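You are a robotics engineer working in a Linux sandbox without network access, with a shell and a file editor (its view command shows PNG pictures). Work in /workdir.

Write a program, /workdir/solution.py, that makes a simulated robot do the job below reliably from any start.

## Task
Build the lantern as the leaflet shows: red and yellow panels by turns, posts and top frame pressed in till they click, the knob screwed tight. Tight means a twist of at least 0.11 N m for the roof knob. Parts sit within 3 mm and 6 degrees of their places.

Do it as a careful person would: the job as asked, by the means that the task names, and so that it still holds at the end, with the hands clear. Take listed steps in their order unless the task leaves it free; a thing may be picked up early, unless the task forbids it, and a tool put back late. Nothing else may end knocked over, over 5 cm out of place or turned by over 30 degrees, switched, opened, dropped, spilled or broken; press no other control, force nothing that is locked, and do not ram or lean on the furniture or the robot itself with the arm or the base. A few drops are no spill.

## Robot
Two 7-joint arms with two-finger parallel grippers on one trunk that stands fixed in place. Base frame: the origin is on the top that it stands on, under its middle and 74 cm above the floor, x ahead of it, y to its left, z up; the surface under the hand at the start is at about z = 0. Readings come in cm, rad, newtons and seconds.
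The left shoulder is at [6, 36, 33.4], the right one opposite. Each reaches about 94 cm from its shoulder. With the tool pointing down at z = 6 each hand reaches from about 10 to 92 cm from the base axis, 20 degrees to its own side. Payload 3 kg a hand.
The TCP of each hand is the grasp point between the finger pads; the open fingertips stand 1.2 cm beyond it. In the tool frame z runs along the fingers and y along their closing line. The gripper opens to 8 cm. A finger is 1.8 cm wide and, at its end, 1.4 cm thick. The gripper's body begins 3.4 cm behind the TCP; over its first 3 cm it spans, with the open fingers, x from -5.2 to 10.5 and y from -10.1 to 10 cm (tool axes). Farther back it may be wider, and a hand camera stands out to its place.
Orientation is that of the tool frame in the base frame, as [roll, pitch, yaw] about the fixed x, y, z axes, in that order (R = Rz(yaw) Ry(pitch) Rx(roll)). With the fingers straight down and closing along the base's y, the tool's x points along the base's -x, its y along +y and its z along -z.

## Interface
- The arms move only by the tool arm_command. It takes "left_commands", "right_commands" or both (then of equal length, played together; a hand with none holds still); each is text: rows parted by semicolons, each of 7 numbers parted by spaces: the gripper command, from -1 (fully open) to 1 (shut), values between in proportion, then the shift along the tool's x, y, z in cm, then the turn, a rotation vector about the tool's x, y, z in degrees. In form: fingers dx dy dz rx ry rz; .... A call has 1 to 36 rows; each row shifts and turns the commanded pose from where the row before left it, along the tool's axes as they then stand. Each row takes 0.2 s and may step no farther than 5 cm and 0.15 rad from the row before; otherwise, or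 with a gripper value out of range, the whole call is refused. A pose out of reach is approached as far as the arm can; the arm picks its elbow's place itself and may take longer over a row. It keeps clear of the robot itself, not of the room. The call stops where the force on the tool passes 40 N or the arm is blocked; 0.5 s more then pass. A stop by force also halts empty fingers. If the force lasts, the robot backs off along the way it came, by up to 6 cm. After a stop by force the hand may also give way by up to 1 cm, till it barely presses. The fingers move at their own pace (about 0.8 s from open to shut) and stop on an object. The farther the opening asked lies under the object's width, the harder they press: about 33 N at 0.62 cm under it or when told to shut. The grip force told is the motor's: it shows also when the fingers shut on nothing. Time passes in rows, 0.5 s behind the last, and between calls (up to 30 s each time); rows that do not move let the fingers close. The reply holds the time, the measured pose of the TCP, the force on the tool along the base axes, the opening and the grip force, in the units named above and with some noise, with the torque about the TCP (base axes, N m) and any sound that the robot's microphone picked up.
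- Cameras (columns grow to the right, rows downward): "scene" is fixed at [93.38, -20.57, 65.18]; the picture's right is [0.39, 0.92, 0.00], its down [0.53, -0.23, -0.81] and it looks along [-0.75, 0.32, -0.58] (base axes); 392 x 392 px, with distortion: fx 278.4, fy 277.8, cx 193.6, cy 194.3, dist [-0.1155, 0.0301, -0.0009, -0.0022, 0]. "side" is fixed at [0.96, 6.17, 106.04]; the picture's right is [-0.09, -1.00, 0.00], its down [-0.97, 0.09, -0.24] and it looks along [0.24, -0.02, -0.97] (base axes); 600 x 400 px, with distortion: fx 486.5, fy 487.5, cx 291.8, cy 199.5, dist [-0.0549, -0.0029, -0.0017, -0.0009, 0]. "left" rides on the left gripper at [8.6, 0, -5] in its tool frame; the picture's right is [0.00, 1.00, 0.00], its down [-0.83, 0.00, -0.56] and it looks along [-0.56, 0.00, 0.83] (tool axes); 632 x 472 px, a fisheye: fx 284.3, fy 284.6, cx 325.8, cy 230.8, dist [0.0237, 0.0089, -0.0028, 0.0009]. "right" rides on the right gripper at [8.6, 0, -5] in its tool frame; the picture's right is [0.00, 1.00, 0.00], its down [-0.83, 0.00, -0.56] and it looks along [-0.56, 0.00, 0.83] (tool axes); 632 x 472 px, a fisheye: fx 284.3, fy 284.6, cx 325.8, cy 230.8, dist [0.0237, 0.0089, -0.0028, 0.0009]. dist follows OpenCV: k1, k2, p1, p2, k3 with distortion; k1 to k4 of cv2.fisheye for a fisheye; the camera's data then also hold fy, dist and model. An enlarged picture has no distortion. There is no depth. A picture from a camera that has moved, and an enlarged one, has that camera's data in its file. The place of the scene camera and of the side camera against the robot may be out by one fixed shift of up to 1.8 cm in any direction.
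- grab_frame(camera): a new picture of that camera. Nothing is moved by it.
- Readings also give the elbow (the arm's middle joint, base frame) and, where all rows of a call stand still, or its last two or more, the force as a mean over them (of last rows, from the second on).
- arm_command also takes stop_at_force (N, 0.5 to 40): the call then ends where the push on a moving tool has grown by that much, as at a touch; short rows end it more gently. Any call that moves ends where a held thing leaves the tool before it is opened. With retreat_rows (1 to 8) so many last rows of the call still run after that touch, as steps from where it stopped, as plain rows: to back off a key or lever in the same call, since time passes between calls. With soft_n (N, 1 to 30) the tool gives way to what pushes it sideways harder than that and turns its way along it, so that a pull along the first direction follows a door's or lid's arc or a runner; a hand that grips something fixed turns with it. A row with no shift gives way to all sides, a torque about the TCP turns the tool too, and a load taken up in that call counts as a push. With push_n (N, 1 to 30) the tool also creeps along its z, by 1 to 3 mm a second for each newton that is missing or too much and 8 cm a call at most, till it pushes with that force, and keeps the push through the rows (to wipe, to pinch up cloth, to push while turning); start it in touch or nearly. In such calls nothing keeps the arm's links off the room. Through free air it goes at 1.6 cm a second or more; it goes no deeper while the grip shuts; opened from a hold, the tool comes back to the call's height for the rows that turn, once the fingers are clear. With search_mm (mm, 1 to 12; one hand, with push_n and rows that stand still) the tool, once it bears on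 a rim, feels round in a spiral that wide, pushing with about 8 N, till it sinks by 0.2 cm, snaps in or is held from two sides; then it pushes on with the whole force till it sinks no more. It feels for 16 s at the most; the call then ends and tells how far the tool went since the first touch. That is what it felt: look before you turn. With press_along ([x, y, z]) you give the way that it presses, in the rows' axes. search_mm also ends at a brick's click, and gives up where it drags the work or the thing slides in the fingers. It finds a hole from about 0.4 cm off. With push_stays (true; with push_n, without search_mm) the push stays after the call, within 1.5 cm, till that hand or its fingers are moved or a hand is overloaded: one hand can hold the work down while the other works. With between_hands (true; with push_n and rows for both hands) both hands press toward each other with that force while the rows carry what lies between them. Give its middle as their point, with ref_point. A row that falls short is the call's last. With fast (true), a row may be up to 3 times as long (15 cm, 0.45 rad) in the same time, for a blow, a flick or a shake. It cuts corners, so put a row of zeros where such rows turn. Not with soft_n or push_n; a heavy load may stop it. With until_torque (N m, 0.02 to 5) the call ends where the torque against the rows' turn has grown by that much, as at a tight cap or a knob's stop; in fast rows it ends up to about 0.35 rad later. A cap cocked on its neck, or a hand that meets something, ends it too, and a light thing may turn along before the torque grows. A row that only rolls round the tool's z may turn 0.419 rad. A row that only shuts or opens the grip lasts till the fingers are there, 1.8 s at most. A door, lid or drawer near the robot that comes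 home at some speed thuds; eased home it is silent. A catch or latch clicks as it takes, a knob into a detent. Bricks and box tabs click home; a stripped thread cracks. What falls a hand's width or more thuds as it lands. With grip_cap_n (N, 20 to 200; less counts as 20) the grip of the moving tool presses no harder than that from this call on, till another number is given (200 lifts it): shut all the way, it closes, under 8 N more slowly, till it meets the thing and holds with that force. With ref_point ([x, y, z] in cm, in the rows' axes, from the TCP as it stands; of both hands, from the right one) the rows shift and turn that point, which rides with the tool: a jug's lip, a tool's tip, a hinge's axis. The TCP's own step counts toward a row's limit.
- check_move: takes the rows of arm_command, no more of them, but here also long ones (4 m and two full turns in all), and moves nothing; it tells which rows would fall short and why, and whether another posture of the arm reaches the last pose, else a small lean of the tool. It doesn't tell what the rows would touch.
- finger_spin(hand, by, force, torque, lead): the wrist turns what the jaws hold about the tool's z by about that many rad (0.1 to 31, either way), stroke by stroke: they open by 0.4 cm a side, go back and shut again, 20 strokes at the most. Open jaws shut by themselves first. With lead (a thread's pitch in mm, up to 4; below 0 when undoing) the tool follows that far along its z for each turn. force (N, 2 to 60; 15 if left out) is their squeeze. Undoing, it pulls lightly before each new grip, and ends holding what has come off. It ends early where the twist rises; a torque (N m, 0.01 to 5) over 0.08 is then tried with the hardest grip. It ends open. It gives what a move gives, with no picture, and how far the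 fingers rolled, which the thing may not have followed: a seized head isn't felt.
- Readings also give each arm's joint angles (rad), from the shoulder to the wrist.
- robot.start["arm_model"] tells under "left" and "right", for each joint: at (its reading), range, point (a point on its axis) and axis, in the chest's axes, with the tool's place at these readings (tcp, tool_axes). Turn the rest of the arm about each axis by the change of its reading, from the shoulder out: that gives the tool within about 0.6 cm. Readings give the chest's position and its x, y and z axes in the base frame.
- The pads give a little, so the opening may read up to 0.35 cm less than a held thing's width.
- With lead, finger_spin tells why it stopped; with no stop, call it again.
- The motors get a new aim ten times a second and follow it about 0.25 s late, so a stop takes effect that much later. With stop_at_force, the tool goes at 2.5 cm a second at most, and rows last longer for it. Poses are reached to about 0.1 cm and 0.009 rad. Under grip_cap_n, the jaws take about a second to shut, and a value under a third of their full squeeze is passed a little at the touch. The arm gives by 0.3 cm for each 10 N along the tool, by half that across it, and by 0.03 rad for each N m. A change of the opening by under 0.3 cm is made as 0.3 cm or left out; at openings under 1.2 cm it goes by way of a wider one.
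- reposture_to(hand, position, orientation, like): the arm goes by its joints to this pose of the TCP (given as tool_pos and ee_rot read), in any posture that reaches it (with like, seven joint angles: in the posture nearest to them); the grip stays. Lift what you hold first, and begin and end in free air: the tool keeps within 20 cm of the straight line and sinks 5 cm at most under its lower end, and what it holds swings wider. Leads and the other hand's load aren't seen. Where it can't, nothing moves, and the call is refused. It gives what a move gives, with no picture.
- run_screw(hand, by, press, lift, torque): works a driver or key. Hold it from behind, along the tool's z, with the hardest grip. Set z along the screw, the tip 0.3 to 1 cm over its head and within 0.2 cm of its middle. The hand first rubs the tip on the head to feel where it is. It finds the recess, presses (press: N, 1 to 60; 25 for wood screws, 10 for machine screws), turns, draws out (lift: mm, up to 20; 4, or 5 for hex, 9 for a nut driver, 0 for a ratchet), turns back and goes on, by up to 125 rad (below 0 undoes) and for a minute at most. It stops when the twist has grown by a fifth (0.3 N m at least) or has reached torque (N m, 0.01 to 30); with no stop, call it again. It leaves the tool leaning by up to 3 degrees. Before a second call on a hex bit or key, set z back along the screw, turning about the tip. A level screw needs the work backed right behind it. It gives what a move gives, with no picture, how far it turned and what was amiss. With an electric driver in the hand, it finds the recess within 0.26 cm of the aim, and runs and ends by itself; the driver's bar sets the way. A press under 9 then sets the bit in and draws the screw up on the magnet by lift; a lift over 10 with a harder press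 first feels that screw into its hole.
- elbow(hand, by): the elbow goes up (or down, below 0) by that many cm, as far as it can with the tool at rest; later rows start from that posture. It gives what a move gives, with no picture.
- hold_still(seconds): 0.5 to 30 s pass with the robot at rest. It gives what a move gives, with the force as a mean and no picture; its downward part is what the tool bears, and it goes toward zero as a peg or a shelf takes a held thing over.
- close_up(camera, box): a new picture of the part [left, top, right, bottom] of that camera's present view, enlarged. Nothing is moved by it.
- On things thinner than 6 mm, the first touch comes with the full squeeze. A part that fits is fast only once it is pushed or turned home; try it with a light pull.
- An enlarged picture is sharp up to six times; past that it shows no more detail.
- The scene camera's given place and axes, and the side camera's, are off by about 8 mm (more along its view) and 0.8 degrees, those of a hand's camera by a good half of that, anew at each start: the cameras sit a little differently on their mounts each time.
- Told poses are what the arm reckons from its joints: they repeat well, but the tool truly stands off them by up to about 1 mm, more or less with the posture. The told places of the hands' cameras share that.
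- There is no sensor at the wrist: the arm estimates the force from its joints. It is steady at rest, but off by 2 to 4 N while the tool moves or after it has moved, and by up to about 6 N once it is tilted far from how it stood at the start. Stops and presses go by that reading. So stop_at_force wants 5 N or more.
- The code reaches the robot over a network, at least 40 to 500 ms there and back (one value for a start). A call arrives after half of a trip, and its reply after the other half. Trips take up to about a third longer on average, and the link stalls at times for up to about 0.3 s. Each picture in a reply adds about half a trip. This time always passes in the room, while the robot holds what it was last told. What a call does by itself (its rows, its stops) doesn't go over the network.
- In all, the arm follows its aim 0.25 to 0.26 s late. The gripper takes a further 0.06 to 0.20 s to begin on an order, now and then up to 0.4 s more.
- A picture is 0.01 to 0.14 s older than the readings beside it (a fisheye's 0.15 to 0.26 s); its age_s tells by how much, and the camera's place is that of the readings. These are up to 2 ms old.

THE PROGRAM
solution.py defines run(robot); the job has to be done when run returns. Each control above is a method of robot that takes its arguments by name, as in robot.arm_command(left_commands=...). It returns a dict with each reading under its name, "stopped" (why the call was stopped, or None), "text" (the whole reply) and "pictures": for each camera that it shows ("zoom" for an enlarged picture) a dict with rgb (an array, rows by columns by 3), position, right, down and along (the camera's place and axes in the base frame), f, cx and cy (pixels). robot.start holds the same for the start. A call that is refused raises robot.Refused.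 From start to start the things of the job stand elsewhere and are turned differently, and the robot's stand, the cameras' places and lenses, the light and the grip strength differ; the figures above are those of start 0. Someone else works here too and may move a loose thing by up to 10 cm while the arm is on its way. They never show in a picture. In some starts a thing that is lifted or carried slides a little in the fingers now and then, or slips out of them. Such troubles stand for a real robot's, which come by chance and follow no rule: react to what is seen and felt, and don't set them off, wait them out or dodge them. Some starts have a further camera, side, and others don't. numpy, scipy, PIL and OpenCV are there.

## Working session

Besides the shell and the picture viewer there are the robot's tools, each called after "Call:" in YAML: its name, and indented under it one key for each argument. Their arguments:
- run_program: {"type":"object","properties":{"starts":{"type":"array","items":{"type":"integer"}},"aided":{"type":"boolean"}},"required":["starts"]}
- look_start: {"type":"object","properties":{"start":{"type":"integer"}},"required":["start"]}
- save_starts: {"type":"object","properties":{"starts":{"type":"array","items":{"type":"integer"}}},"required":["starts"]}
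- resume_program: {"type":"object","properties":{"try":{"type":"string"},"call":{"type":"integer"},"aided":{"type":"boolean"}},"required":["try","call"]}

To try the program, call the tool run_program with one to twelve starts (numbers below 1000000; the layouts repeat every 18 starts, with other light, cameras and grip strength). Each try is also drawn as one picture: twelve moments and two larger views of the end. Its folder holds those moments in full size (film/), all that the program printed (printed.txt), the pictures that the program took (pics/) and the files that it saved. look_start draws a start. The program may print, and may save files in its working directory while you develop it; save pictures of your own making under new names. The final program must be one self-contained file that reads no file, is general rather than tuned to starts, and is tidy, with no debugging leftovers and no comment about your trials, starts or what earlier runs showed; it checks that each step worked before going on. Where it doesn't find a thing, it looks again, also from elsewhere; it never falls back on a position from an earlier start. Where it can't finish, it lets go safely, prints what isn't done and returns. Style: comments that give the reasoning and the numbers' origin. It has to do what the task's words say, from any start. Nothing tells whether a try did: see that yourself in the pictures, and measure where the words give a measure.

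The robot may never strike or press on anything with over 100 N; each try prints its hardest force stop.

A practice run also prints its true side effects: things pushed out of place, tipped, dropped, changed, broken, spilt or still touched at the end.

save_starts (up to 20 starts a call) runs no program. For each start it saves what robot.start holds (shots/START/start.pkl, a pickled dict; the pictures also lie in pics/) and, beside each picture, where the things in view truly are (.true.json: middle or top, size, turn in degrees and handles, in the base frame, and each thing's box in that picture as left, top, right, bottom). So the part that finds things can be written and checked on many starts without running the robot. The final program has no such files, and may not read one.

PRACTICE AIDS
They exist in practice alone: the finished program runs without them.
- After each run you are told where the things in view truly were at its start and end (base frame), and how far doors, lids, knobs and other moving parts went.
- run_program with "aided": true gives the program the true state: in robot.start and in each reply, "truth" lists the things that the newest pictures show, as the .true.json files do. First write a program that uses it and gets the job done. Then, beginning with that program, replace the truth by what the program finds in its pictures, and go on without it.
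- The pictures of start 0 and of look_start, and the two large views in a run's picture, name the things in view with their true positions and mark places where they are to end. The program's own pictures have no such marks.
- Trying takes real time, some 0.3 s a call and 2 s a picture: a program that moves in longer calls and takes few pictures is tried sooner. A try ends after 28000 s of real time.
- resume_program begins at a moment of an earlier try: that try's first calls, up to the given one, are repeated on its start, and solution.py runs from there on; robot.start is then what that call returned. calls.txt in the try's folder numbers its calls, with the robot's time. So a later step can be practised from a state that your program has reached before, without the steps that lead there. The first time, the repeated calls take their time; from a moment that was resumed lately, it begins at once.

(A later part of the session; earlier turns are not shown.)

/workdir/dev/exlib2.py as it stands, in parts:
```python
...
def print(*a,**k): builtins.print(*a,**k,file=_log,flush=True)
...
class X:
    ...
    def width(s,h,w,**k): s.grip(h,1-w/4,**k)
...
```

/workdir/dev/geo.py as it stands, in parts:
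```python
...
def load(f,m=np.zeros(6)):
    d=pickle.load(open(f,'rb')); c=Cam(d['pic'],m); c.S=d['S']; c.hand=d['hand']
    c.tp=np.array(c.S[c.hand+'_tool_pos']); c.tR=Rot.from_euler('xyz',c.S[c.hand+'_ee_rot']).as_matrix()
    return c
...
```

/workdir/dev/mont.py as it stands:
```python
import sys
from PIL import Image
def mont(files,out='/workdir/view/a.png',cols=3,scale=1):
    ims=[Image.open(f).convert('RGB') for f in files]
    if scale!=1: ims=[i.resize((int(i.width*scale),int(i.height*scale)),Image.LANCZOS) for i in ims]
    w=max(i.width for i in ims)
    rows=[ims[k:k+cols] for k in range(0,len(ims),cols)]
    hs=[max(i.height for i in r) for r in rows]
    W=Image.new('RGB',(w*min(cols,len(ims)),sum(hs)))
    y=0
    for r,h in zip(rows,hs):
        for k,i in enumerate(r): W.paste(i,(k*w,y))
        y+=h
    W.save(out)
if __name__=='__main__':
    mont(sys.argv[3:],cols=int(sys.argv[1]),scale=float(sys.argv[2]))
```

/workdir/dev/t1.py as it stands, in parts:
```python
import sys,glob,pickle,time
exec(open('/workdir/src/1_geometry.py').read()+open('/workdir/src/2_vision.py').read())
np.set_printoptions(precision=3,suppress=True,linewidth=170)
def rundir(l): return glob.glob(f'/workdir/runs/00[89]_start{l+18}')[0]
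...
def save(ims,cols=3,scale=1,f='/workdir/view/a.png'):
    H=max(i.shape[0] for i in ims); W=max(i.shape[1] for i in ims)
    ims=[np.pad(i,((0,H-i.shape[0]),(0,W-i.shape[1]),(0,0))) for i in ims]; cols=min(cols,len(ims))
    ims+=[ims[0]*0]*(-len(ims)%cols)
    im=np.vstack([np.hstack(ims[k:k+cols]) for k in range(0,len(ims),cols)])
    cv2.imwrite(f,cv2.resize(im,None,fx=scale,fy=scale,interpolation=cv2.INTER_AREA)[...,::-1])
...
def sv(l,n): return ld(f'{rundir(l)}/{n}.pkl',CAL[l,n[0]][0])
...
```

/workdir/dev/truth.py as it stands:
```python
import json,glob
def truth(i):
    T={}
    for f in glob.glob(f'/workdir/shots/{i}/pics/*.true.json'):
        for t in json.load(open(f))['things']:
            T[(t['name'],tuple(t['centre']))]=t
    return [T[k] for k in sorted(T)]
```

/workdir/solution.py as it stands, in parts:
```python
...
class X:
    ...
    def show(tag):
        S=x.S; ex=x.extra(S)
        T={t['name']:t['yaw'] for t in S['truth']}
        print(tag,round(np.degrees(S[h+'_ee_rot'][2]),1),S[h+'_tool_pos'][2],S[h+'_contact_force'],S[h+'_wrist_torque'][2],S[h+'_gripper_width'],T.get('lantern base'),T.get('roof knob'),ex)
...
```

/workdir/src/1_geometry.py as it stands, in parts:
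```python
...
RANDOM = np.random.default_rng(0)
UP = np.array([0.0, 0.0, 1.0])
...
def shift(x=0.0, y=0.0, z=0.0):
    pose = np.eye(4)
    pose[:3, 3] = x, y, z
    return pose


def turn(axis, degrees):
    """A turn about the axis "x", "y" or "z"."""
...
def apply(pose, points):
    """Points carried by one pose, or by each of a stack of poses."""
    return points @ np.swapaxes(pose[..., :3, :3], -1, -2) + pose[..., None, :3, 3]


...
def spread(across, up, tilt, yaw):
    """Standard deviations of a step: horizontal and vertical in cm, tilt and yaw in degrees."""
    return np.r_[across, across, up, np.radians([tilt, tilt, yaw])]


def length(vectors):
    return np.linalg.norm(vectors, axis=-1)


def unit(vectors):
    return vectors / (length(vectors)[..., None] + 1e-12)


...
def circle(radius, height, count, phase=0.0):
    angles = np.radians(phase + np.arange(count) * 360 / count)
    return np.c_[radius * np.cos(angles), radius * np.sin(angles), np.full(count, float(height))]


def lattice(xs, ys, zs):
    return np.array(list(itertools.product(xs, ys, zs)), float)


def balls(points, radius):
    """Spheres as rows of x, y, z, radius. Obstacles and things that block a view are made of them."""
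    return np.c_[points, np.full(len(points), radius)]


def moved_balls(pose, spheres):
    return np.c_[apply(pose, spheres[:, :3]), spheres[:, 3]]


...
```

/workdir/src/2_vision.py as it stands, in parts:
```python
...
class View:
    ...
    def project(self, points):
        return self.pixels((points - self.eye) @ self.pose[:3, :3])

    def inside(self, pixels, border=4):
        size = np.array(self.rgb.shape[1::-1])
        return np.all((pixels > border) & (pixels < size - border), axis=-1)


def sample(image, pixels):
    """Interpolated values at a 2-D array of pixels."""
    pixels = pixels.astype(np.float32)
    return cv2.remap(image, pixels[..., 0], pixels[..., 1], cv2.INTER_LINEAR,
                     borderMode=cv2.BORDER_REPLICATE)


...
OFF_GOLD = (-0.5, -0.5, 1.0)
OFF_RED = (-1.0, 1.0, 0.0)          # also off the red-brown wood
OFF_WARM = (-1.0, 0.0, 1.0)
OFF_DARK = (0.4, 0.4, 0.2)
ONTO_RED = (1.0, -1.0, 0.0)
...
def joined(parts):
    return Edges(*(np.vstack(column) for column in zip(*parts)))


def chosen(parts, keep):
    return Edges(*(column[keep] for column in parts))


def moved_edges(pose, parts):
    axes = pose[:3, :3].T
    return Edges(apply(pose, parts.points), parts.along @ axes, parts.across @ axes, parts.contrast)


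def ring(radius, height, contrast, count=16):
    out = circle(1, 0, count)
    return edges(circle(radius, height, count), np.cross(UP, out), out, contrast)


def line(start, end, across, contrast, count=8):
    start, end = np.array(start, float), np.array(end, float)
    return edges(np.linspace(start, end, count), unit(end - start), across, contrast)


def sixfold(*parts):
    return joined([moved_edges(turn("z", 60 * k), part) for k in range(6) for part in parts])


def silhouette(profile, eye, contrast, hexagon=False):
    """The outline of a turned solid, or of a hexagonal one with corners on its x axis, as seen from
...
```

```bash
cd /workdir && cat > dev/v1.py <<'E'
exec(open('/workdir/dev/t1.py').read())
l=int(sys.argv[1])
save([np.clip(sv(l,n).picture['rgb']*1.2,0,255).astype(np.uint8) for n in ['ls0','ls1','ls2','rs0','rs1','rs2']],3,0.85)
E
python3 dev/v1.py 16; ls runs/008_start18 runs/004*/ runs/005*/ runs/01[0-6]*/ | tr '\n' ' '
```

```text
runs/004_start16/: calls.txt candle0.pkl candle0.png film film.png frame0.pkl frame0.png frame1.pkl frame1.png frame2.pkl frame2.png frame3.pkl frame3.png holder0.pkl holder0.png holder1.pkl holder1.png knob0.pkl knob0.png knob1.pkl knob1.png lcal0.pkl lcal0.png lcal1.pkl lcal1.png lcal2.pkl lcal2.png lcal3.pkl lcal3.png lcal4.pkl lcal4.png lcal5.pkl lcal5.png panel0.pkl panel0.png panel1.pkl panel1.png panel2.pkl panel2.png pics post0.pkl post0.png post1.pkl post1.png post2.pkl post2.png printed.txt rcal0.pkl rcal0.png rcal1.pkl rcal1.png rcal2.pkl rcal2.png rcal3.pkl rcal3.png rcal4.pkl rcal4.png rcal5.pkl rcal5.png roof0.pkl roof0.png roof1.pkl roof1.png roof2.pkl roof2.png roof3.pkl roof3.png solution.py  runs/005_start16/: calls.txt film film.png hp0.pkl hp0.png hp1.pkl hp1.png hq0.pkl hq0.png hq1.pkl hq1.png ins0.pkl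 ins0.png ins1.pkl ins1.png pics printed.txt slot.pkl slot.png sock.pkl sock.png solution.py sp0.pkl sp0.png sp1.pkl sp1.png sp2.pkl sp2.png sq0.pkl sq0.png  runs/008_start18: calls.txt film film.png lc0.pkl lc0.png lc1.pkl lc1.png lc2.pkl lc2.png ls0.pkl ls0.png ls1.pkl ls1.png ls2.pkl ls2.png pics printed.txt rc0.pkl rc0.png rc1.pkl rc1.png rc2.pkl rc2.png rs0.pkl rs0.png rs1.pkl rs1.png rs2.pkl rs2.png solution.py  runs/010_start16/: built.pkl built.png calls.txt film film.png log.txt pan0.pkl pan0.png pan1.pkl pan1.png pan2.pkl pan2.png pan3.pkl pan3.png pan4.pkl pan4.png pics printed.txt solution.py  runs/011_start16/: calls.txt film film.png fin.pkl fin.png log.txt pics printed.txt solution.py under.pkl under.png  runs/012_start16/: calls.txt film film.png fin.pkl fin.png fin2.pkl fin2.png fin3.pkl fin3.png log.txt pics printed.txt side.pkl side.png solution.py  runs/013_start16/: calls.txt film film.png log.txt pics printed.txt r0.pkl r0.png r1.pkl r1.png s0.pkl s0.png s1.pkl s1.png solution.py  runs/014_start16/: calls.txt film film.png k0.pkl k0.png k1.pkl k1.png k2.pkl k2.png k3.pkl k3.png k4.pkl k4.png log.txt pics printed.txt solution.py  runs/015_start16/: calls.txt film film.png log.txt pics printed.txt s0.pkl s0.png s1.pkl s1.png solution.py t0.pkl t0.png t1.pkl t1.png t2.pkl t2.png t3.pkl t3.png  runs/016_start16/: calls.txt film film.png g0.pkl g0.png g12.pkl g12.png g24.pkl g24.png g3.pkl g3.png g5.pkl g5.png g8.pkl g8.png log.txt pics printed.txt s0.pkl s0.png s1.pkl s1.png solution.py t0.pkl t0.png t1.pkl t1.png t2.pkl t2.png t3.pkl t3.png 
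```

View /workdir/view/a.png

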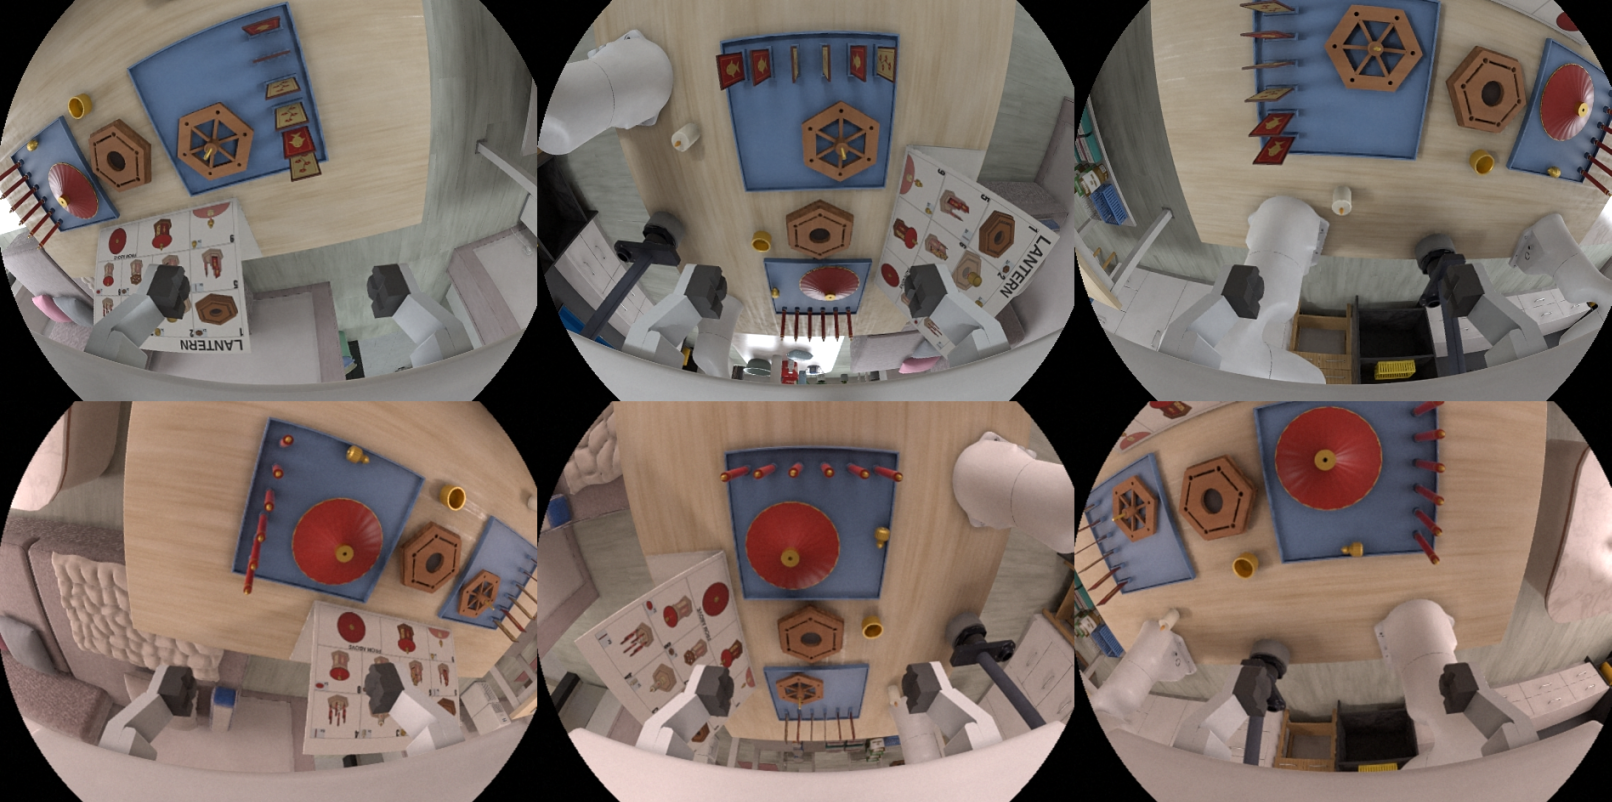

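```bash
cd /workdir && cat > dev/v2.py <<'E'
exec(open('/workdir/dev/t1.py').read())
TR={}
for l in range(18):
    T={}
    for t in truth(l): T[(t['name'],tuple(t['centre']))]=t
    for f in glob.glob(rundir(l)+'/*.pkl'):
        d=pickle.load(open(f,'rb'))
        for t in (d.get('truth') or d['S'].get('truth') or []):
            if not any(k[0]==t['name'] and length(np.array(k[1])-t['centre'])<.5 for k in T): T[(t['name'],tuple(t['centre']))]=t
    D={}
    for k in sorted(T): D.setdefault(k[0],[]).append(T[k])
    TR[l]=D
    s=''
    for n,ts in D.items():
        if 'panel' in n: continue
        if 'post' in n: ts=ts[:1]
        s+=' %s:'%n.split()[-1][:4]+'|'.join('%.0f,%.0f'%tuple(t['centre'][:2])+(',y%.0f'%t['yaw'] if any(w in n for w in ('knob','leaf')) else '')+(',T%d'%t['tilt'] if t['tilt']>2 and 'knob' not in n else '') for t in ts)
    print(l,s, 'pan%.1f'%min(t['centre'][0] for t in D['fish panel']))
pickle.dump(TR,open('/workdir/dev/truth.pkl','wb'))
print({n:ts[0] for n,ts in TR[16].items() if n.split()[-1] in('knob','tray','leaflet','frame')})
E
python3 dev/v2.py
```

```text
0  cand:11,21 hold:0,24 base:31,5 post:18,-31 roof:32,-16 pan19.4
1  cand:18,4 hold:26,2 base:41,0 post:28,-36 roof:34,-23 pan28.3
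2  cand:19,1 hold:14,10 base:36,0 post:21,-35 roof:35,-22 pan24.4
3  cand:47,44 hold:10,-4 base:34,-0 post:22,-36 roof:36,-22 pan23.0
4  cand:12,11 hold:25,-7 base:39,-11 post:28,-46 roof:42,-32 pan29.4
5  cand:18,15 hold:23,-10 base:38,-10 post:27,-46 roof:41,-32 pan28.3
6  cand:13,25 hold:61,41 base:36,1 post:22,-36 roof:36,-22 pan24.4
7  cand:17,-5 hold:24,43 base:33,-5 post:22,-42 roof:36,-27 pan24.4
8  cand:27,28 hold:10,22 base:34,6 post:22,-32 roof:36,-17 pan23.4
9  cand:13,-1 hold:9,20 base:28,6 post:18,-32 roof:32,-17 pan19.4
10  cand:57,30 hold:32,52 base:30,4 post:18,-32 roof:32,-17 pan19.4
11  cand:19,40 hold:20,13 base:36,6 post:28,-32 roof:41,-16 pan29.4
12  cand:20,6 hold:5,8 base:32,-1 post:22,-36 roof:36,-22 pan23.8
13  cand:20,-1 hold:18,18 base:39,-6 post:28,-42 roof:42,-27 pan29.4
14  cand:12,8 hold:57,15 base:35,-10 post:22,-46 roof:29,-33 pan24.4
15  cand:14,-1 hold:30,17 base:36,-5 post:28,-42 roof:31,-29,T4 pan29.4
16  cand:15,24 hold:25,-3 base:39,0 post:28,-35 roof:42,-21 pan26.7
17  cand:0,12 hold:42,38 base:28,-6 post:18,-42 roof:31,-26 pan19.4
{}
```

```bash
cd /workdir && python3 - <<'E'
import json,glob,pickle
for l in range(18):
    s=''
    seen=set()
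    for f in glob.glob(f'shots/{l}/pics/*.true.json'):
        d=json.load(open(f))
        for t in d['things']: seen.add(t['name'])
    if l in(0,16): print(l,seen, d.keys())
print(open('runs/016_start16/printed.txt').read()[-3000:])
E
cat runs/019*/solution.py | head -80; ls runs/019*
```

```text
0 {'battery candle', 'fish panel', 'lantern post', 'lantern base', 'blossom panel', 'candle holder', 'lantern roof'} dict_keys(['time_s', 'things'])
16 {'battery candle', 'fish panel', 'lantern post', 'lantern base', 'blossom panel', 'candle holder', 'lantern roof'} dict_keys(['time_s', 'things'])

import numpy as np, time, pickle, os, builtins
_log=open('log.txt','w')
def print(*a,**k): builtins.print(*a,**k,file=_log,flush=True)
from scipy.spatial.transform import Rotation as Rot
from PIL import Image
def down(yaw=0,pitch=0,roll=0):
    return Rot.from_euler('z',yaw,degrees=True).as_matrix()@Rot.from_euler('y',pitch,degrees=True).as_matrix()@Rot.from_euler('x',roll,degrees=True).as_matrix()@np.diag([-1.,1,-1])
class X:
    def __init__(s,robot):
        s.r=robot; s.S=robot.start; s.g={'left':-1,'right':-1}; s.aim={h:s.pose(h) for h in s.g}
    def pose(s,h):
        return np.array(s.S[h+'_tool_pos'],float), Rot.from_euler('xyz',s.S[h+'_ee_rot']).as_matrix()
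    def rows(s,h,p,R,big=False,step=4.5):
        p0,R0=s.aim[h]; p=np.array(p,float)
        rv=Rot.from_matrix(R0.T@R).as_rotvec()
        n=int(max(1,np.ceil(np.linalg.norm(p-p0)/step),np.ceil(np.linalg.norm(rv)/0.14)))
        rows=[]
        for k in range(n):
            Rk=R0@Rot.from_rotvec(rv*k/n).as_matrix()
            d=Rk.T@(p-p0)/n
            rows.append(' '.join('%.4f'%v for v in [s.g[h],*d,*np.degrees(rv/n)]))
        return rows
    def extra(s,r):
        return [l for l in r['text'].split('\n') if not l.startswith(('left_','right_','chest','clock','right joints allow','left joints allow'))]
    def cmd(s,h,rows,**k):
        s.S=s.r.arm_command(**{h+'_commands':';'.join(rows)},**k)
        S=s.S
        print('  ',S[h+'_tool_pos'],S[h+'_ee_rot'],'F',S[h+'_contact_force'],'w',S[h+'_gripper_width'],S[h+'_grasp_force'],S['stopped'],S['clock'],s.extra(S))
    def go(s,h,p,R,step=4.5,**k):
        print('go',h,np.round(p,2).tolist(),end='')
        rows=s.rows(h,p,R,step=step)
        for i in range(0,len(rows),36): s.cmd(h,rows[i:i+36],**k)
        s.aim[h]=(np.array(p,float),R)
        q,Q=s.pose(h)
        if s.S['stopped'] or np.linalg.norm(q-p)>.5 or Rot.from_matrix(Q.T@R).magnitude()>.03: s.aim[h]=(q,Q); print('   resync')
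    def grip(s,h,g,**k):
        s.g[h]=g; s.cmd(h,['%f 0 0 0 0 0 0'%g],**k)
    def shot(s,h,name,box=None):
        r=s.r.grab_frame(camera=h) if box is None else s.r.close_up(camera=h,box=[int(b) for b in box])
        p=list(r['pictures'].values())[0]
        Image.fromarray(p['rgb']).save(name+'.png')
        pickle.dump(dict(pic=p,S={k:v for k,v in s.S.items() if k!='pictures'},hand=h,truth=r.get('truth')),open(name+'.pkl','wb'))
        return p
    def zoom(s,h,name,P,half):
        p,R=s.pose(h)
        c=p+R@np.array([8.6,0,-5]); A=np.array([[0,1,0],[-.827,0,-.562],[-.562,0,.827]])@R.T
        v=A@(np.array(P)-c); th=np.arctan2(np.hypot(v[0],v[1]),v[2]); r=th*(1+.0237*th**2+.0089*th**4)*284.3
        u=np.array([325.8,230.8])+r*v[:2]/np.hypot(v[0],v[1])
        return s.shot(h,name,[max(0,u[0]-half),max(0,u[1]-half),min(632,u[0]+half),min(472,u[1]+half)])

    def view(s,h,P,dist,yaw,pitch):
        """camera at dist from P, looking at it; pitch = tool pitch"""
        R=down(yaw,pitch); al=R@np.array([-.45,0,.893])
        s.go(h,np.array(P)-al*dist-R@np.array([8.6,0,-5]),R)
    def snap(s,h,name,P,half):
        s.S=s.r.hold_still(seconds=.5); s.zoom(h,name,P,half)

    def width(s,h,w,**k): s.grip(h,1-w/4,**k)
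    def rel(s,h,d,**k): s.go(h,s.aim[h][0]+np.array(d),s.aim[h][1],**k)
    def rest(s,h,t=.5):
        s.S=s.r.hold_still(seconds=t); print('   rest',s.S[h+'_tool_pos'],s.S[h+'_contact_force'],s.S[h+'_wrist_torque'],s.S[h+'_gripper_width'],s.extra(s.S))

    def chk(s,h,way):
        p0,R0=s.aim[h]; rows=[]
        for p,R in way:
            p=np.array(p,float); rv=Rot.from_matrix(R0.T@R).as_rotvec()
            rows.append(' '.join('%.4f'%v for v in [s.g[h],*(R0.T@(p-p0)),*np.degrees(rv)])); p0,R0=p,R
        return s.r.check_move(**{h+'_commands':';'.join(rows)})['text']
def code(t):
    if 'every row' in t: return 'OK '
    a='b' if "robot's body" in t else 'o' if 'other arm' in t else 'j' if 'at its end' in t else '?'
    return a+('- ' if 'no clear posture' in t else '+ ')
def run(robot):
    x=X(robot)
    h='right'
    x.go(h,[38.6,0,19.8],down(90)); x.go(h,[38.6,0,19.8],down(175)); x.width(h,4)
    def show(tag):
        S=x.S; ex=x.extra(S)
        T={t['name']:t['yaw'] for t in S['truth']}
        print(tag,round(np.degrees(S[h+'_ee_rot'][2]),1),S[h+'_tool_pos'][2],S[h+'_contact_force'],S[h+'_wrist_torque'][2],S[h+'_gripper_width'],T.get('lantern base'),T.get('roof knob'),ex)
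calls.txt
e.pkl
e.png
film
film.png
log.txt
pics
printed.txt
solution.py
```

```bash
cd /workdir && python3 dev/mont.py 4 0.7 runs/004_start16/{post0,post1,candle0,holder0,knob0,roof0,frame0,panel0}.png runs/005_start16/{hp0,hp1,hq0,hq1}.png
```

```text
(no output)
```

View /workdir/view/a.png

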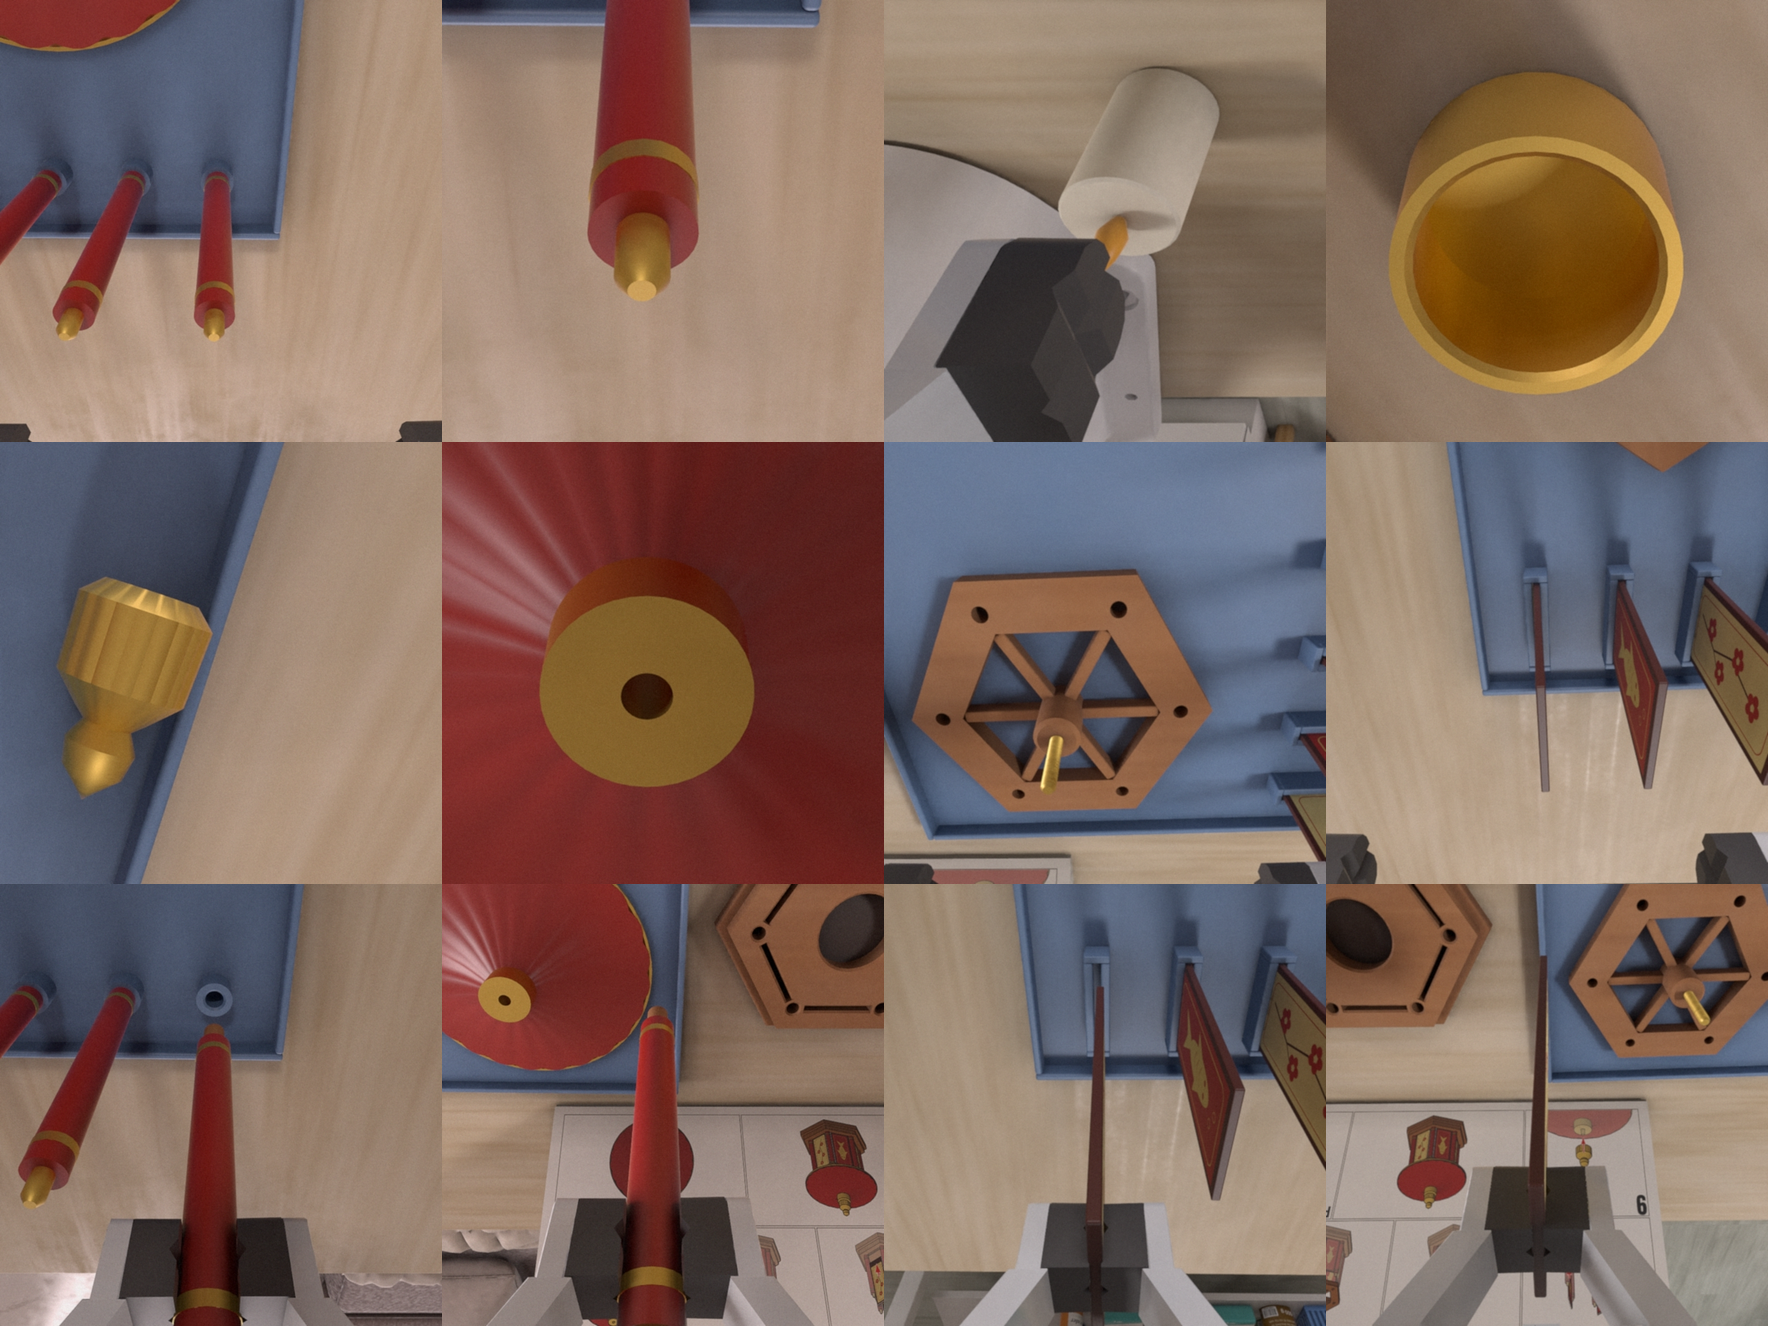

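```bash
cd /workdir && cat > src/3_kinds.py <<'E'

# ------------------------------------------------------------------------------------------------
# The things on the table. All sizes were measured in enlarged pictures. Each thing's frame has its
# origin in the middle of its foot, z up, and x through a corner or along the width.
# ------------------------------------------------------------------------------------------------

def slab(width, thickness, height, eye, contrast):
    """The outline of an upright box as seen from the eye."""
    half = np.array([width, thickness, height]) / 2
    middle, axes, parts = half * UP, np.eye(3), []
    for i, j, k in ((0, 1, 2), (1, 2, 0), (2, 0, 1)):
        for a, b in itertools.product((-1, 1), repeat=2):
            faces = [(a * (eye - middle)[j] > half[j]), (b * (eye - middle)[k] > half[k])]
            if faces[0] != faces[1]:
                edge = middle + (a * axes[j] + b * axes[k]) * half
                outward = unit(np.cross(axes[i], edge - eye))
                outward *= np.sign(outward @ (edge - middle))
                end = axes[i] * max(0.3 * half[i], half[i] - 0.2)
                parts.append(line(edge - end, edge + end, outward, contrast, 8 + int(2 * half[i])))
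    return joined(parts)


def band(radius, low, high, eye, contrast):
    """The two borders of a painted band round a cylinder, on the side that faces the eye."""
    facing = circle(1, 0, 24) @ unit(eye * [1, 1, 0]) > 0.4
    return joined([chosen(ring(radius, height, contrast, 24)._replace(across=np.tile(way * UP, (24, 1))), facing)
                   for height, way in ((low, -1), (high, 1))])


def discs(radii, height, size):
    """Rings of spheres that fill a flat round body."""
    return np.vstack([balls(circle(r, height, max(1, int(4.5 * r / size))), size) for r in radii])


def column(radius, low, high):
    return balls(lattice([0], [0], np.linspace(low, high, 2 + int((high - low) / radius))), radius)


def rectangle(half_x, half_y, height, count):
    run = np.linspace(-1, 1, count)
    return np.vstack([lattice(run * half_x, [-half_y, half_y], [height]),
                      lattice([-half_x, half_x], run * half_y, [height])])


def lying(axis_height, slope=0.0):
    """The rest pose of a round part on its side, its foot's middle at the given height."""
    return shift(0, 0, axis_height) @ turn("y", 90 + slope)


STANDING = np.eye(4)


class Kind:
    """marks: (colour, +1 or -1, points) where a colour should or should not show.
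    rests: the poses in which it can lie on a flat top. period: its symmetry about z (0: round)."""
    rests = (STANDING,)
    period = 0
    signed = True       # whether its edges have a known bright side

    def outline(self, eye):
        raise NotImplementedError


class Tray(Kind):
    name, period = "tray", 180
    half, floor = (14.0, 14.25), 0.6
    marks = [("blue", 1, np.vstack([rectangle(13.5, 13.75, 0.9, 7), rectangle(11.5, 11.75, 0.6, 4)])),
             ("blue", -1, rectangle(14.7, 14.95, 0.9, 7))]
    spheres = balls(rectangle(13.8, 14.05, 1.15, 41), 0.4)


class Leaflet(Kind):
    """The board leans back at 57 degrees. Its frame lies under its top edge, x toward its back."""
    name, period = "leaflet", 360
    board = shift(-17.2) @ turn("y", -57)
    marks = [("pale", 1, apply(board, np.vstack([lattice([0.8, 30.7], np.linspace(-20, 20, 7), [0]),
                                                 lattice(np.linspace(3, 28, 5), [-20.3, 20.3], [0])]))),
             ("pale", -1, apply(board, np.vstack([lattice([-1.2], np.linspace(-20, 20, 9), [0]),
                                                  lattice([1, 4, 7], [-23, 23], [0])])))]
    spheres = balls(apply(board, lattice(np.linspace(1, 30.5, 15), np.linspace(-20, 20, 19), [-0.8])), 1.5)


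class Base(Kind):
    name, period = "base", 60
    top = 2.4
    marks = [("brown", 1, np.vstack([circle(3.8, 2.4, 6), circle(7.2, 2.2, 6), circle(6.2, 2.2, 6, 30)])),
             ("brown", -1, np.vstack([circle(9.6, 0.6, 6), circle(8.4, 0.6, 6, 30)])),
             ("blue", -1, circle(3.2, 2.4, 6, 30))]
    spheres = discs([3.5, 5.4, 7.0], 1.2, 1.15)
    # The dark insides of the holes and slots begin below the 0.15 cm chamfers.
    openings = sixfold(moved_edges(shift(6), ring(0.41, 2.25, OFF_DARK, 12)),
                       *(moved_edges(turn("z", 30), line([5.196 + 0.18 * side, -1.9, 2.25],
                                                         [5.196 + 0.18 * side, 1.9, 2.25],
                                                         [side, 0, 0], OFF_DARK, 7)) for side in (-1, 1)))

    def outline(self, eye):
        return self.openings


class Holder(Kind):
    name, rests = "candle holder", (STANDING, lying(2.25), shift(0, 0, 2.8) @ turn("y", 180))
    marks = [("gold", 1, np.vstack([circle(1.9, 2.5, 8), circle(1.9, 0.3, 8)])),
             ("gold", -1, np.vstack([circle(3.4, 1.4, 10)]))]
    spheres = np.vstack([discs([1.55], z, 0.7) for z in (0.7, 1.4, 2.1)])

    def outline(self, eye):
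        return silhouette([(2.25, 0), (2.25, 2.8)], eye, OFF_GOLD)


class Candle(Kind):
    name, rests, signed = "candle", (STANDING, lying(1.8)), False
    marks = [("pale", 1, np.vstack([circle(1.3, 0.6, 5), circle(1.3, 3.0, 5)])),
             ("pale", -1, circle(3.2, 1.0, 10)),
             ("gold", 1, lattice([0], [0], [5.6, 6.0]))]
    spheres = np.vstack([discs([1.1], z, 0.7) for z in (0.7, 1.8, 3.0, 4.1)] + [column(0.45, 5.2, 6.6)])

    def outline(self, eye):
        return silhouette([(1.8, 0), (1.8, 4.8)], eye, (-0.4, 0.2, 1.2))


class Post(Kind):
    name, rests = "post", (STANDING, lying(0.6))
    marks = [("red", 1, lattice([0], [0], np.linspace(2.6, 9.6, 8))),
             ("red", -1, np.vstack([circle(1.3, z, 4) for z in (3, 6, 9)])),
             ("red", -1, lattice([0], [0], [0.3, 11.9]))]
    spheres = np.vstack([column(0.6, 1.7, 10.5), column(0.4, 0.4, 1.0), column(0.3, 11.3, 11.8)])

    def outline(self, eye):
        whole = silhouette([(0.4, 0), (0.4, 1.09), (0.6, 1.1), (0.6, 11.1), (0.3, 11.11), (0.3, 11.7),
                            (0.15, 12.1)], eye, OFF_RED)
        height = whole.points[:, 2:]
        contrast = np.where(height < 1.095, OFF_WARM, np.where(height > 11.105, OFF_GOLD, OFF_RED))
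        return joined([whole._replace(contrast=contrast),
                       band(0.6, 1.65, 2.0, eye, ONTO_RED), band(0.6, 10.2, 10.5, eye, ONTO_RED)])


class Panel(Kind):
    period = 180
    rests = (STANDING, lying(0.15) @ turn("z", 90))
    spheres = balls(lattice(np.linspace(-1.85, 1.85, 6), [0], np.linspace(0.35, 10.65, 15)), 0.35)

    def __init__(self, name, colour):
        self.name = name
        self.marks = [(colour, 1, lattice([-1.4, 1.4], [0], np.linspace(2.2, 9.9, 6))),
                      (colour, -1, np.vstack([lattice([-2.6, 2.6], [0], [3, 6, 9]),
                                              lattice([-1, 1], [0], [0.6, 11.5])]))]

    def outline(self, eye):
        return slab(4.4, 0.3, 11.0, eye, (-0.3, 0.7, 0.3))     # the rim is dark brown


class Frame(Kind):
    name, period = "top frame", 60
    marks = [("brown", 1, np.vstack([circle(6.9, 0.8, 6), circle(5.5, 0.8, 6, 30)])),
             ("brown", -1, np.vstack([circle(8.6, 0.6, 6), circle(7.6, 0.6, 6, 30)])),
             ("brown", -1, circle(3.1, 0.7, 6, 30))]
    spheres = np.vstack([balls(sixfold(*(line([r, 0, 0.6], [r * 0.58, r * 0.72, 0.6], UP, UP, 6) for r in (5.7, 6.9)),
                                       line([1.6, 0, 0.6], [4.8, 0, 0.6], UP, UP, 4)).points, 0.6),
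                         column(1.1, 1.1, 2.2), column(0.3, 3.4, 6.5)])
    holes = sixfold(moved_edges(shift(6), ring(0.35, 1.2, OFF_DARK, 12)))

    def outline(self, eye):
        return joined([self.holes, silhouette([(7.6, 0), (7.6, 1.2)], eye, OFF_WARM, hexagon=True),
                       silhouette([(0.3, 3.6), (0.3, 6.8)], eye, OFF_GOLD)])


class Roof(Kind):
    name = "roof"
    marks = [("red", 1, np.vstack([circle(7.4, 0.6, 10), circle(4.0, 1.5, 6)])),
             ("red", -1, circle(9.6, 0.3, 12)),
             ("gold", 1, circle(0.9, 4.6, 4))]
    spheres = np.vstack([discs([r], z, size) for r, z, size in
                         ((8.0, 0.3, 0.5), (7.0, 0.2, 0.6), (5.8, 0.3, 0.7), (4.4, 0.6, 0.9), (2.6, 1.0, 1.3),
                          (0.8, 2.6, 0.7), (0.8, 3.9, 0.7))])

    def outline(self, eye):
        # The rim is scalloped, but the gold hub is sharp against the red around it.
        return joined([ring(8.5, 0.2, OFF_WARM, 48), ring(1.5, 4.6, (0.7, -1.0, 0.3), 40),
                       ring(0.36, 4.6, OFF_DARK, 16)])


class Knob(Kind):
    name, rests = "knob", (STANDING, lying(1.28))
    profile = [(0.86, 0), (1.28, 0.3), (1.28, 1.6), (0.5, 2.33), (0.75, 2.75), (0.63, 3.23), (0.02, 3.8)]
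    marks = [("gold", 1, np.vstack([circle(0.9, 0.5, 4), circle(0.9, 1.4, 4, 45), lattice([0], [0], [2.4, 2.8, 3.2])])),
             ("gold", -1, np.vstack([circle(2.1, 1.0, 6), circle(1.4, 3.0, 6), lattice([0], [0], [-0.8, 4.4])]))]
    spheres = np.vstack([discs([0.68], z, 0.6) for z in (0.6, 1.3)] + [column(0.7, 2.4, 3.0)])

    def outline(self, eye):
        return silhouette(self.profile, eye, OFF_GOLD)


TRAY, LEAFLET, BASE, HOLDER, CANDLE, POST = Tray(), Leaflet(), Base(), Holder(), Candle(), Post()
RED, YELLOW = Panel("red panel", "red"), Panel("yellow panel", "straw")
FRAME, ROOF, KNOB = Frame(), Roof(), Knob()
E
cat > src/4_finding.py <<'E'

# ------------------------------------------------------------------------------------------------
# Finding things by their colours
# ------------------------------------------------------------------------------------------------

def chroma(rgb):
    """Log ratios of red and blue to green, which light and shade leave alone."""
    return np.log(rgb[..., ::2] / rgb[..., 1:2])


def table_chroma(views):
    """The bare table's colour, against which a camera's colour cast is taken out. It is the
    commonest colour in front of the robot, at the table's height."""
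    spots, found = lattice(np.arange(5, 60, 2), np.arange(-60, 61, 2), [0]), []
    for view in views:
        pixels = view.project(spots)
        found.append(chroma(sample(view.rgb, pixels[None])[0][view.usable(pixels)]))
    found = np.vstack(found)
    peers = [(length(found - colour) < 0.04).sum() * (colour[0] > colour[1]) for colour in found[::5]]
    typical = found[::5][np.argmax(peers)]
    return np.median(found[length(found - typical) < 0.08], axis=0)


def colour_maps(view, table):
    """For each colour a picture that runs from -1 (surely not) to 1 (surely it). The limits lie
    halfway between the measured colours of the parts, relative to the table's."""
    red, blue = np.moveaxis(chroma(view.rgb) - table.astype(np.float32), -1, 0)
    cool = blue - red
    maps = {"blue": (cool - 0.42) / 0.12,
            "red": (red - 0.45) / 0.12,
            "brown": (0.13 - np.hypot(red - 0.25, blue + 0.16)) / 0.06,
            "gold": np.minimum(-blue - 0.33, 0.55 - red) / 0.1,
            "straw": (0.11 - np.hypot(red - 0.06, blue + 0.18)) / 0.05,
            "pale": np.minimum((cool - 0.05) / 0.04, (0.4 - cool) / 0.1)}
    rows, columns = np.indices(red.shape)
    usable = view.usable(np.dstack([columns, rows]))
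    return {name: np.clip(value, -1, 1) * usable for name, value in maps.items()}


def covered(view, spheres):
    """The part of the picture that the spheres cover."""
    mask = np.zeros(view.rgb.shape[:2], np.uint8)
    rays = spheres[:, :3] - view.eye
    near = (unit(rays) @ view.pose[:3, 2] > 0.1) & (length(rays) > spheres[:, 3])
    radii = view.picture["f"] * (spheres[:, 3] + 0.4) / length(rays)
    for pixel, radius in zip(view.project(spheres[near, :3]), radii[near]):
        cv2.circle(mask, (int(pixel[0]), int(pixel[1])), int(1.1 * radius) + 1, 1, -1)
    return mask > 0


class Search:
    """Scores poses of one kind against the colours in some views.

    Where a known thing covers the picture nothing speaks against a pose, since the thing may hide
    it; and nothing speaks for it either if that thing has the same colour."""

    def __init__(self, kind, views, known):
        self.kind, self.layers = kind, []
        for view in views:
            maps = {colour: view.colours[colour].copy() for colour, _, _ in kind.marks}
            for thing in known:
                if thing.kind is TRAY:
                    continue
                mask = covered(view, thing.spheres)
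                for colour, image in maps.items():
                    image[mask] = 0 if thing.shows(colour) else np.maximum(image[mask], 0)
            self.layers.append((view, maps))

    def scores(self, poses):
        """About 1 for a pose that all views confirm; 0 or less where there is nothing."""
        poses, groups = poses.astype(np.float32), []
        for colour, sign, points in self.kind.marks:
            marks, total, weight = apply(poses, points), 0, 0.3
            for view, maps in self.layers:
                pixels = view.project(marks)
                value = sample(maps[colour], pixels)
                nearness = np.minimum(1, 40 / length(poses[:, :3, 3] - view.eye)) ** 2
                total = total + nearness * sign * value.mean(1)
                weight = weight + nearness * (value != 0).mean(1)
            groups.append(total / weight)
        # Bare table meets every "should not", so those count only once the first colour is there.
        return groups[0] + (np.mean(groups[1:], axis=0) - 1) * 0.5 * (groups[0] + 1) / 2

    def refine(self, poses, sigma, rounds=7):
        """The best pose near the given ones, by a random search that narrows, and its score."""
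        for k in range(rounds):
            parents = poses[RANDOM.integers(len(poses), size=500)]
            steps = RANDOM.normal(size=(500, 6)) * sigma * 0.7 ** k
            children = parents.copy()
            children[:, :3, :3] = Rotation.from_rotvec(steps[:, 3:]).as_matrix() @ parents[:, :3, :3]
            pivot = self.kind.spheres[:, :3].mean(0)
            children[:, :3, 3] += steps[:, :3] + (parents - children)[:, :3, :3] @ pivot
            poses = np.vstack([poses, children])
            scores = self.scores(poses)
            poses = poses[np.argsort(-scores)[:10]]
        return poses[0], scores.max()

    def best(self, spots, rests):
        """Tries the rest poses at every spot and in every direction, and refines the best."""
        size = np.ptp(self.kind.spheres[:, :2], axis=0).max()
        turned = []
        for rest in rests:
            period = self.kind.period if abs(rest[2, 2]) > 0.9 else 360
            middle = apply(rest, self.kind.spheres[:, :3]).mean(0)
            turned += [turn("z", yaw) @ shift(*-middle[:2]) @ rest for yaw in np.arange(0, max(period, 1), 15)]
        seeds, values = [], []
        for pose in turned:
            poses = np.repeat(pose[None], len(spots), 0)
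            poses[:, :3, 3] += spots
            scores = self.scores(poses)
            top = np.argsort(-scores)[:5]
            seeds += list(poses[top])
            values += list(scores[top])
        seeds = np.array(seeds)[np.argsort(values)[::-1][:20]]
        return self.refine(seeds, spread(0.4 + 0.03 * size, 0, 0, 8))


class Thing:
    def __init__(self, kind, pose):
        self.kind, self.pose = kind, pose

    @property
    def spheres(self):
        return moved_balls(self.pose, self.kind.spheres)

    @property
    def middle(self):
        return self.spheres[:, :3].mean(0)

    def shows(self, colour):
        return self.kind is LEAFLET or any(c == colour and sign > 0 for c, sign, _ in self.kind.marks)
E
python3 - <<'E'
s=open('/workdir/src/2_vision.py').read()
s=s.replace('''        return np.all((pixels > border) & (pixels < size - border), axis=-1)
''','''        return np.all((pixels > border) & (pixels < size - border), axis=-1)

    def usable(self, pixels):
        """Leaves out a whole picture's black corners and the hand, which fills it from row 305 on."""
        if self.picture.get("model") != "fisheye":
            return self.inside(pixels)
        centre = self.picture["cx"], self.picture["cy"]
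        return self.inside(pixels) & (length(pixels - centre) < 300) & (pixels[..., 1] < 305)
''')
open('/workdir/src/2_vision.py','w').write(s)
s=open('/workdir/dev/t1.py').read()
s=s.replace("exec(open('/workdir/src/1_geometry.py').read()+open('/workdir/src/2_vision.py').read())","exec(compile(''.join(open(f).read() for f in sorted(glob.glob('/workdir/src/*.py'))),'/workdir/dev/all.py','exec')); open('/workdir/dev/all.py','w').write(''.join(open(f).read() for f in sorted(glob.glob('/workdir/src/*.py'))))")
open('/workdir/dev/t1.py','w').write(s)
E
cat > dev/t5.py <<'E'
exec(open('/workdir/dev/t1.py').read())
TR=pickle.load(open('/workdir/dev/truth.pkl','rb'))
def views(l):
    vs=[]
    for h in 'lr':
        w=[sv(l,h+n) for n in ('s0','s1','s2')]
        t=table_chroma(w)
        for v in w: v.colours=colour_maps(v,t)
        vs+=w
    return vs
def paint(v):
    im=np.full(v.rgb.shape,90,np.uint8)
    for n,c in dict(blue=(0,0,255),red=(255,0,0),brown=(150,80,30),gold=(255,200,0),straw=(0,220,0),pale=(255,255,255)).items(): im[v.colours[n]>0]=c
    return im
if __name__=='__main__' and len(sys.argv)>1 and sys.argv[0].endswith('t5.py'):
    save([paint(v)[:310] for l in sys.argv[1:] for v in views(int(l))],3,.8)
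E
python3 dev/t5.py 16 17
```

```text
(no output)
```

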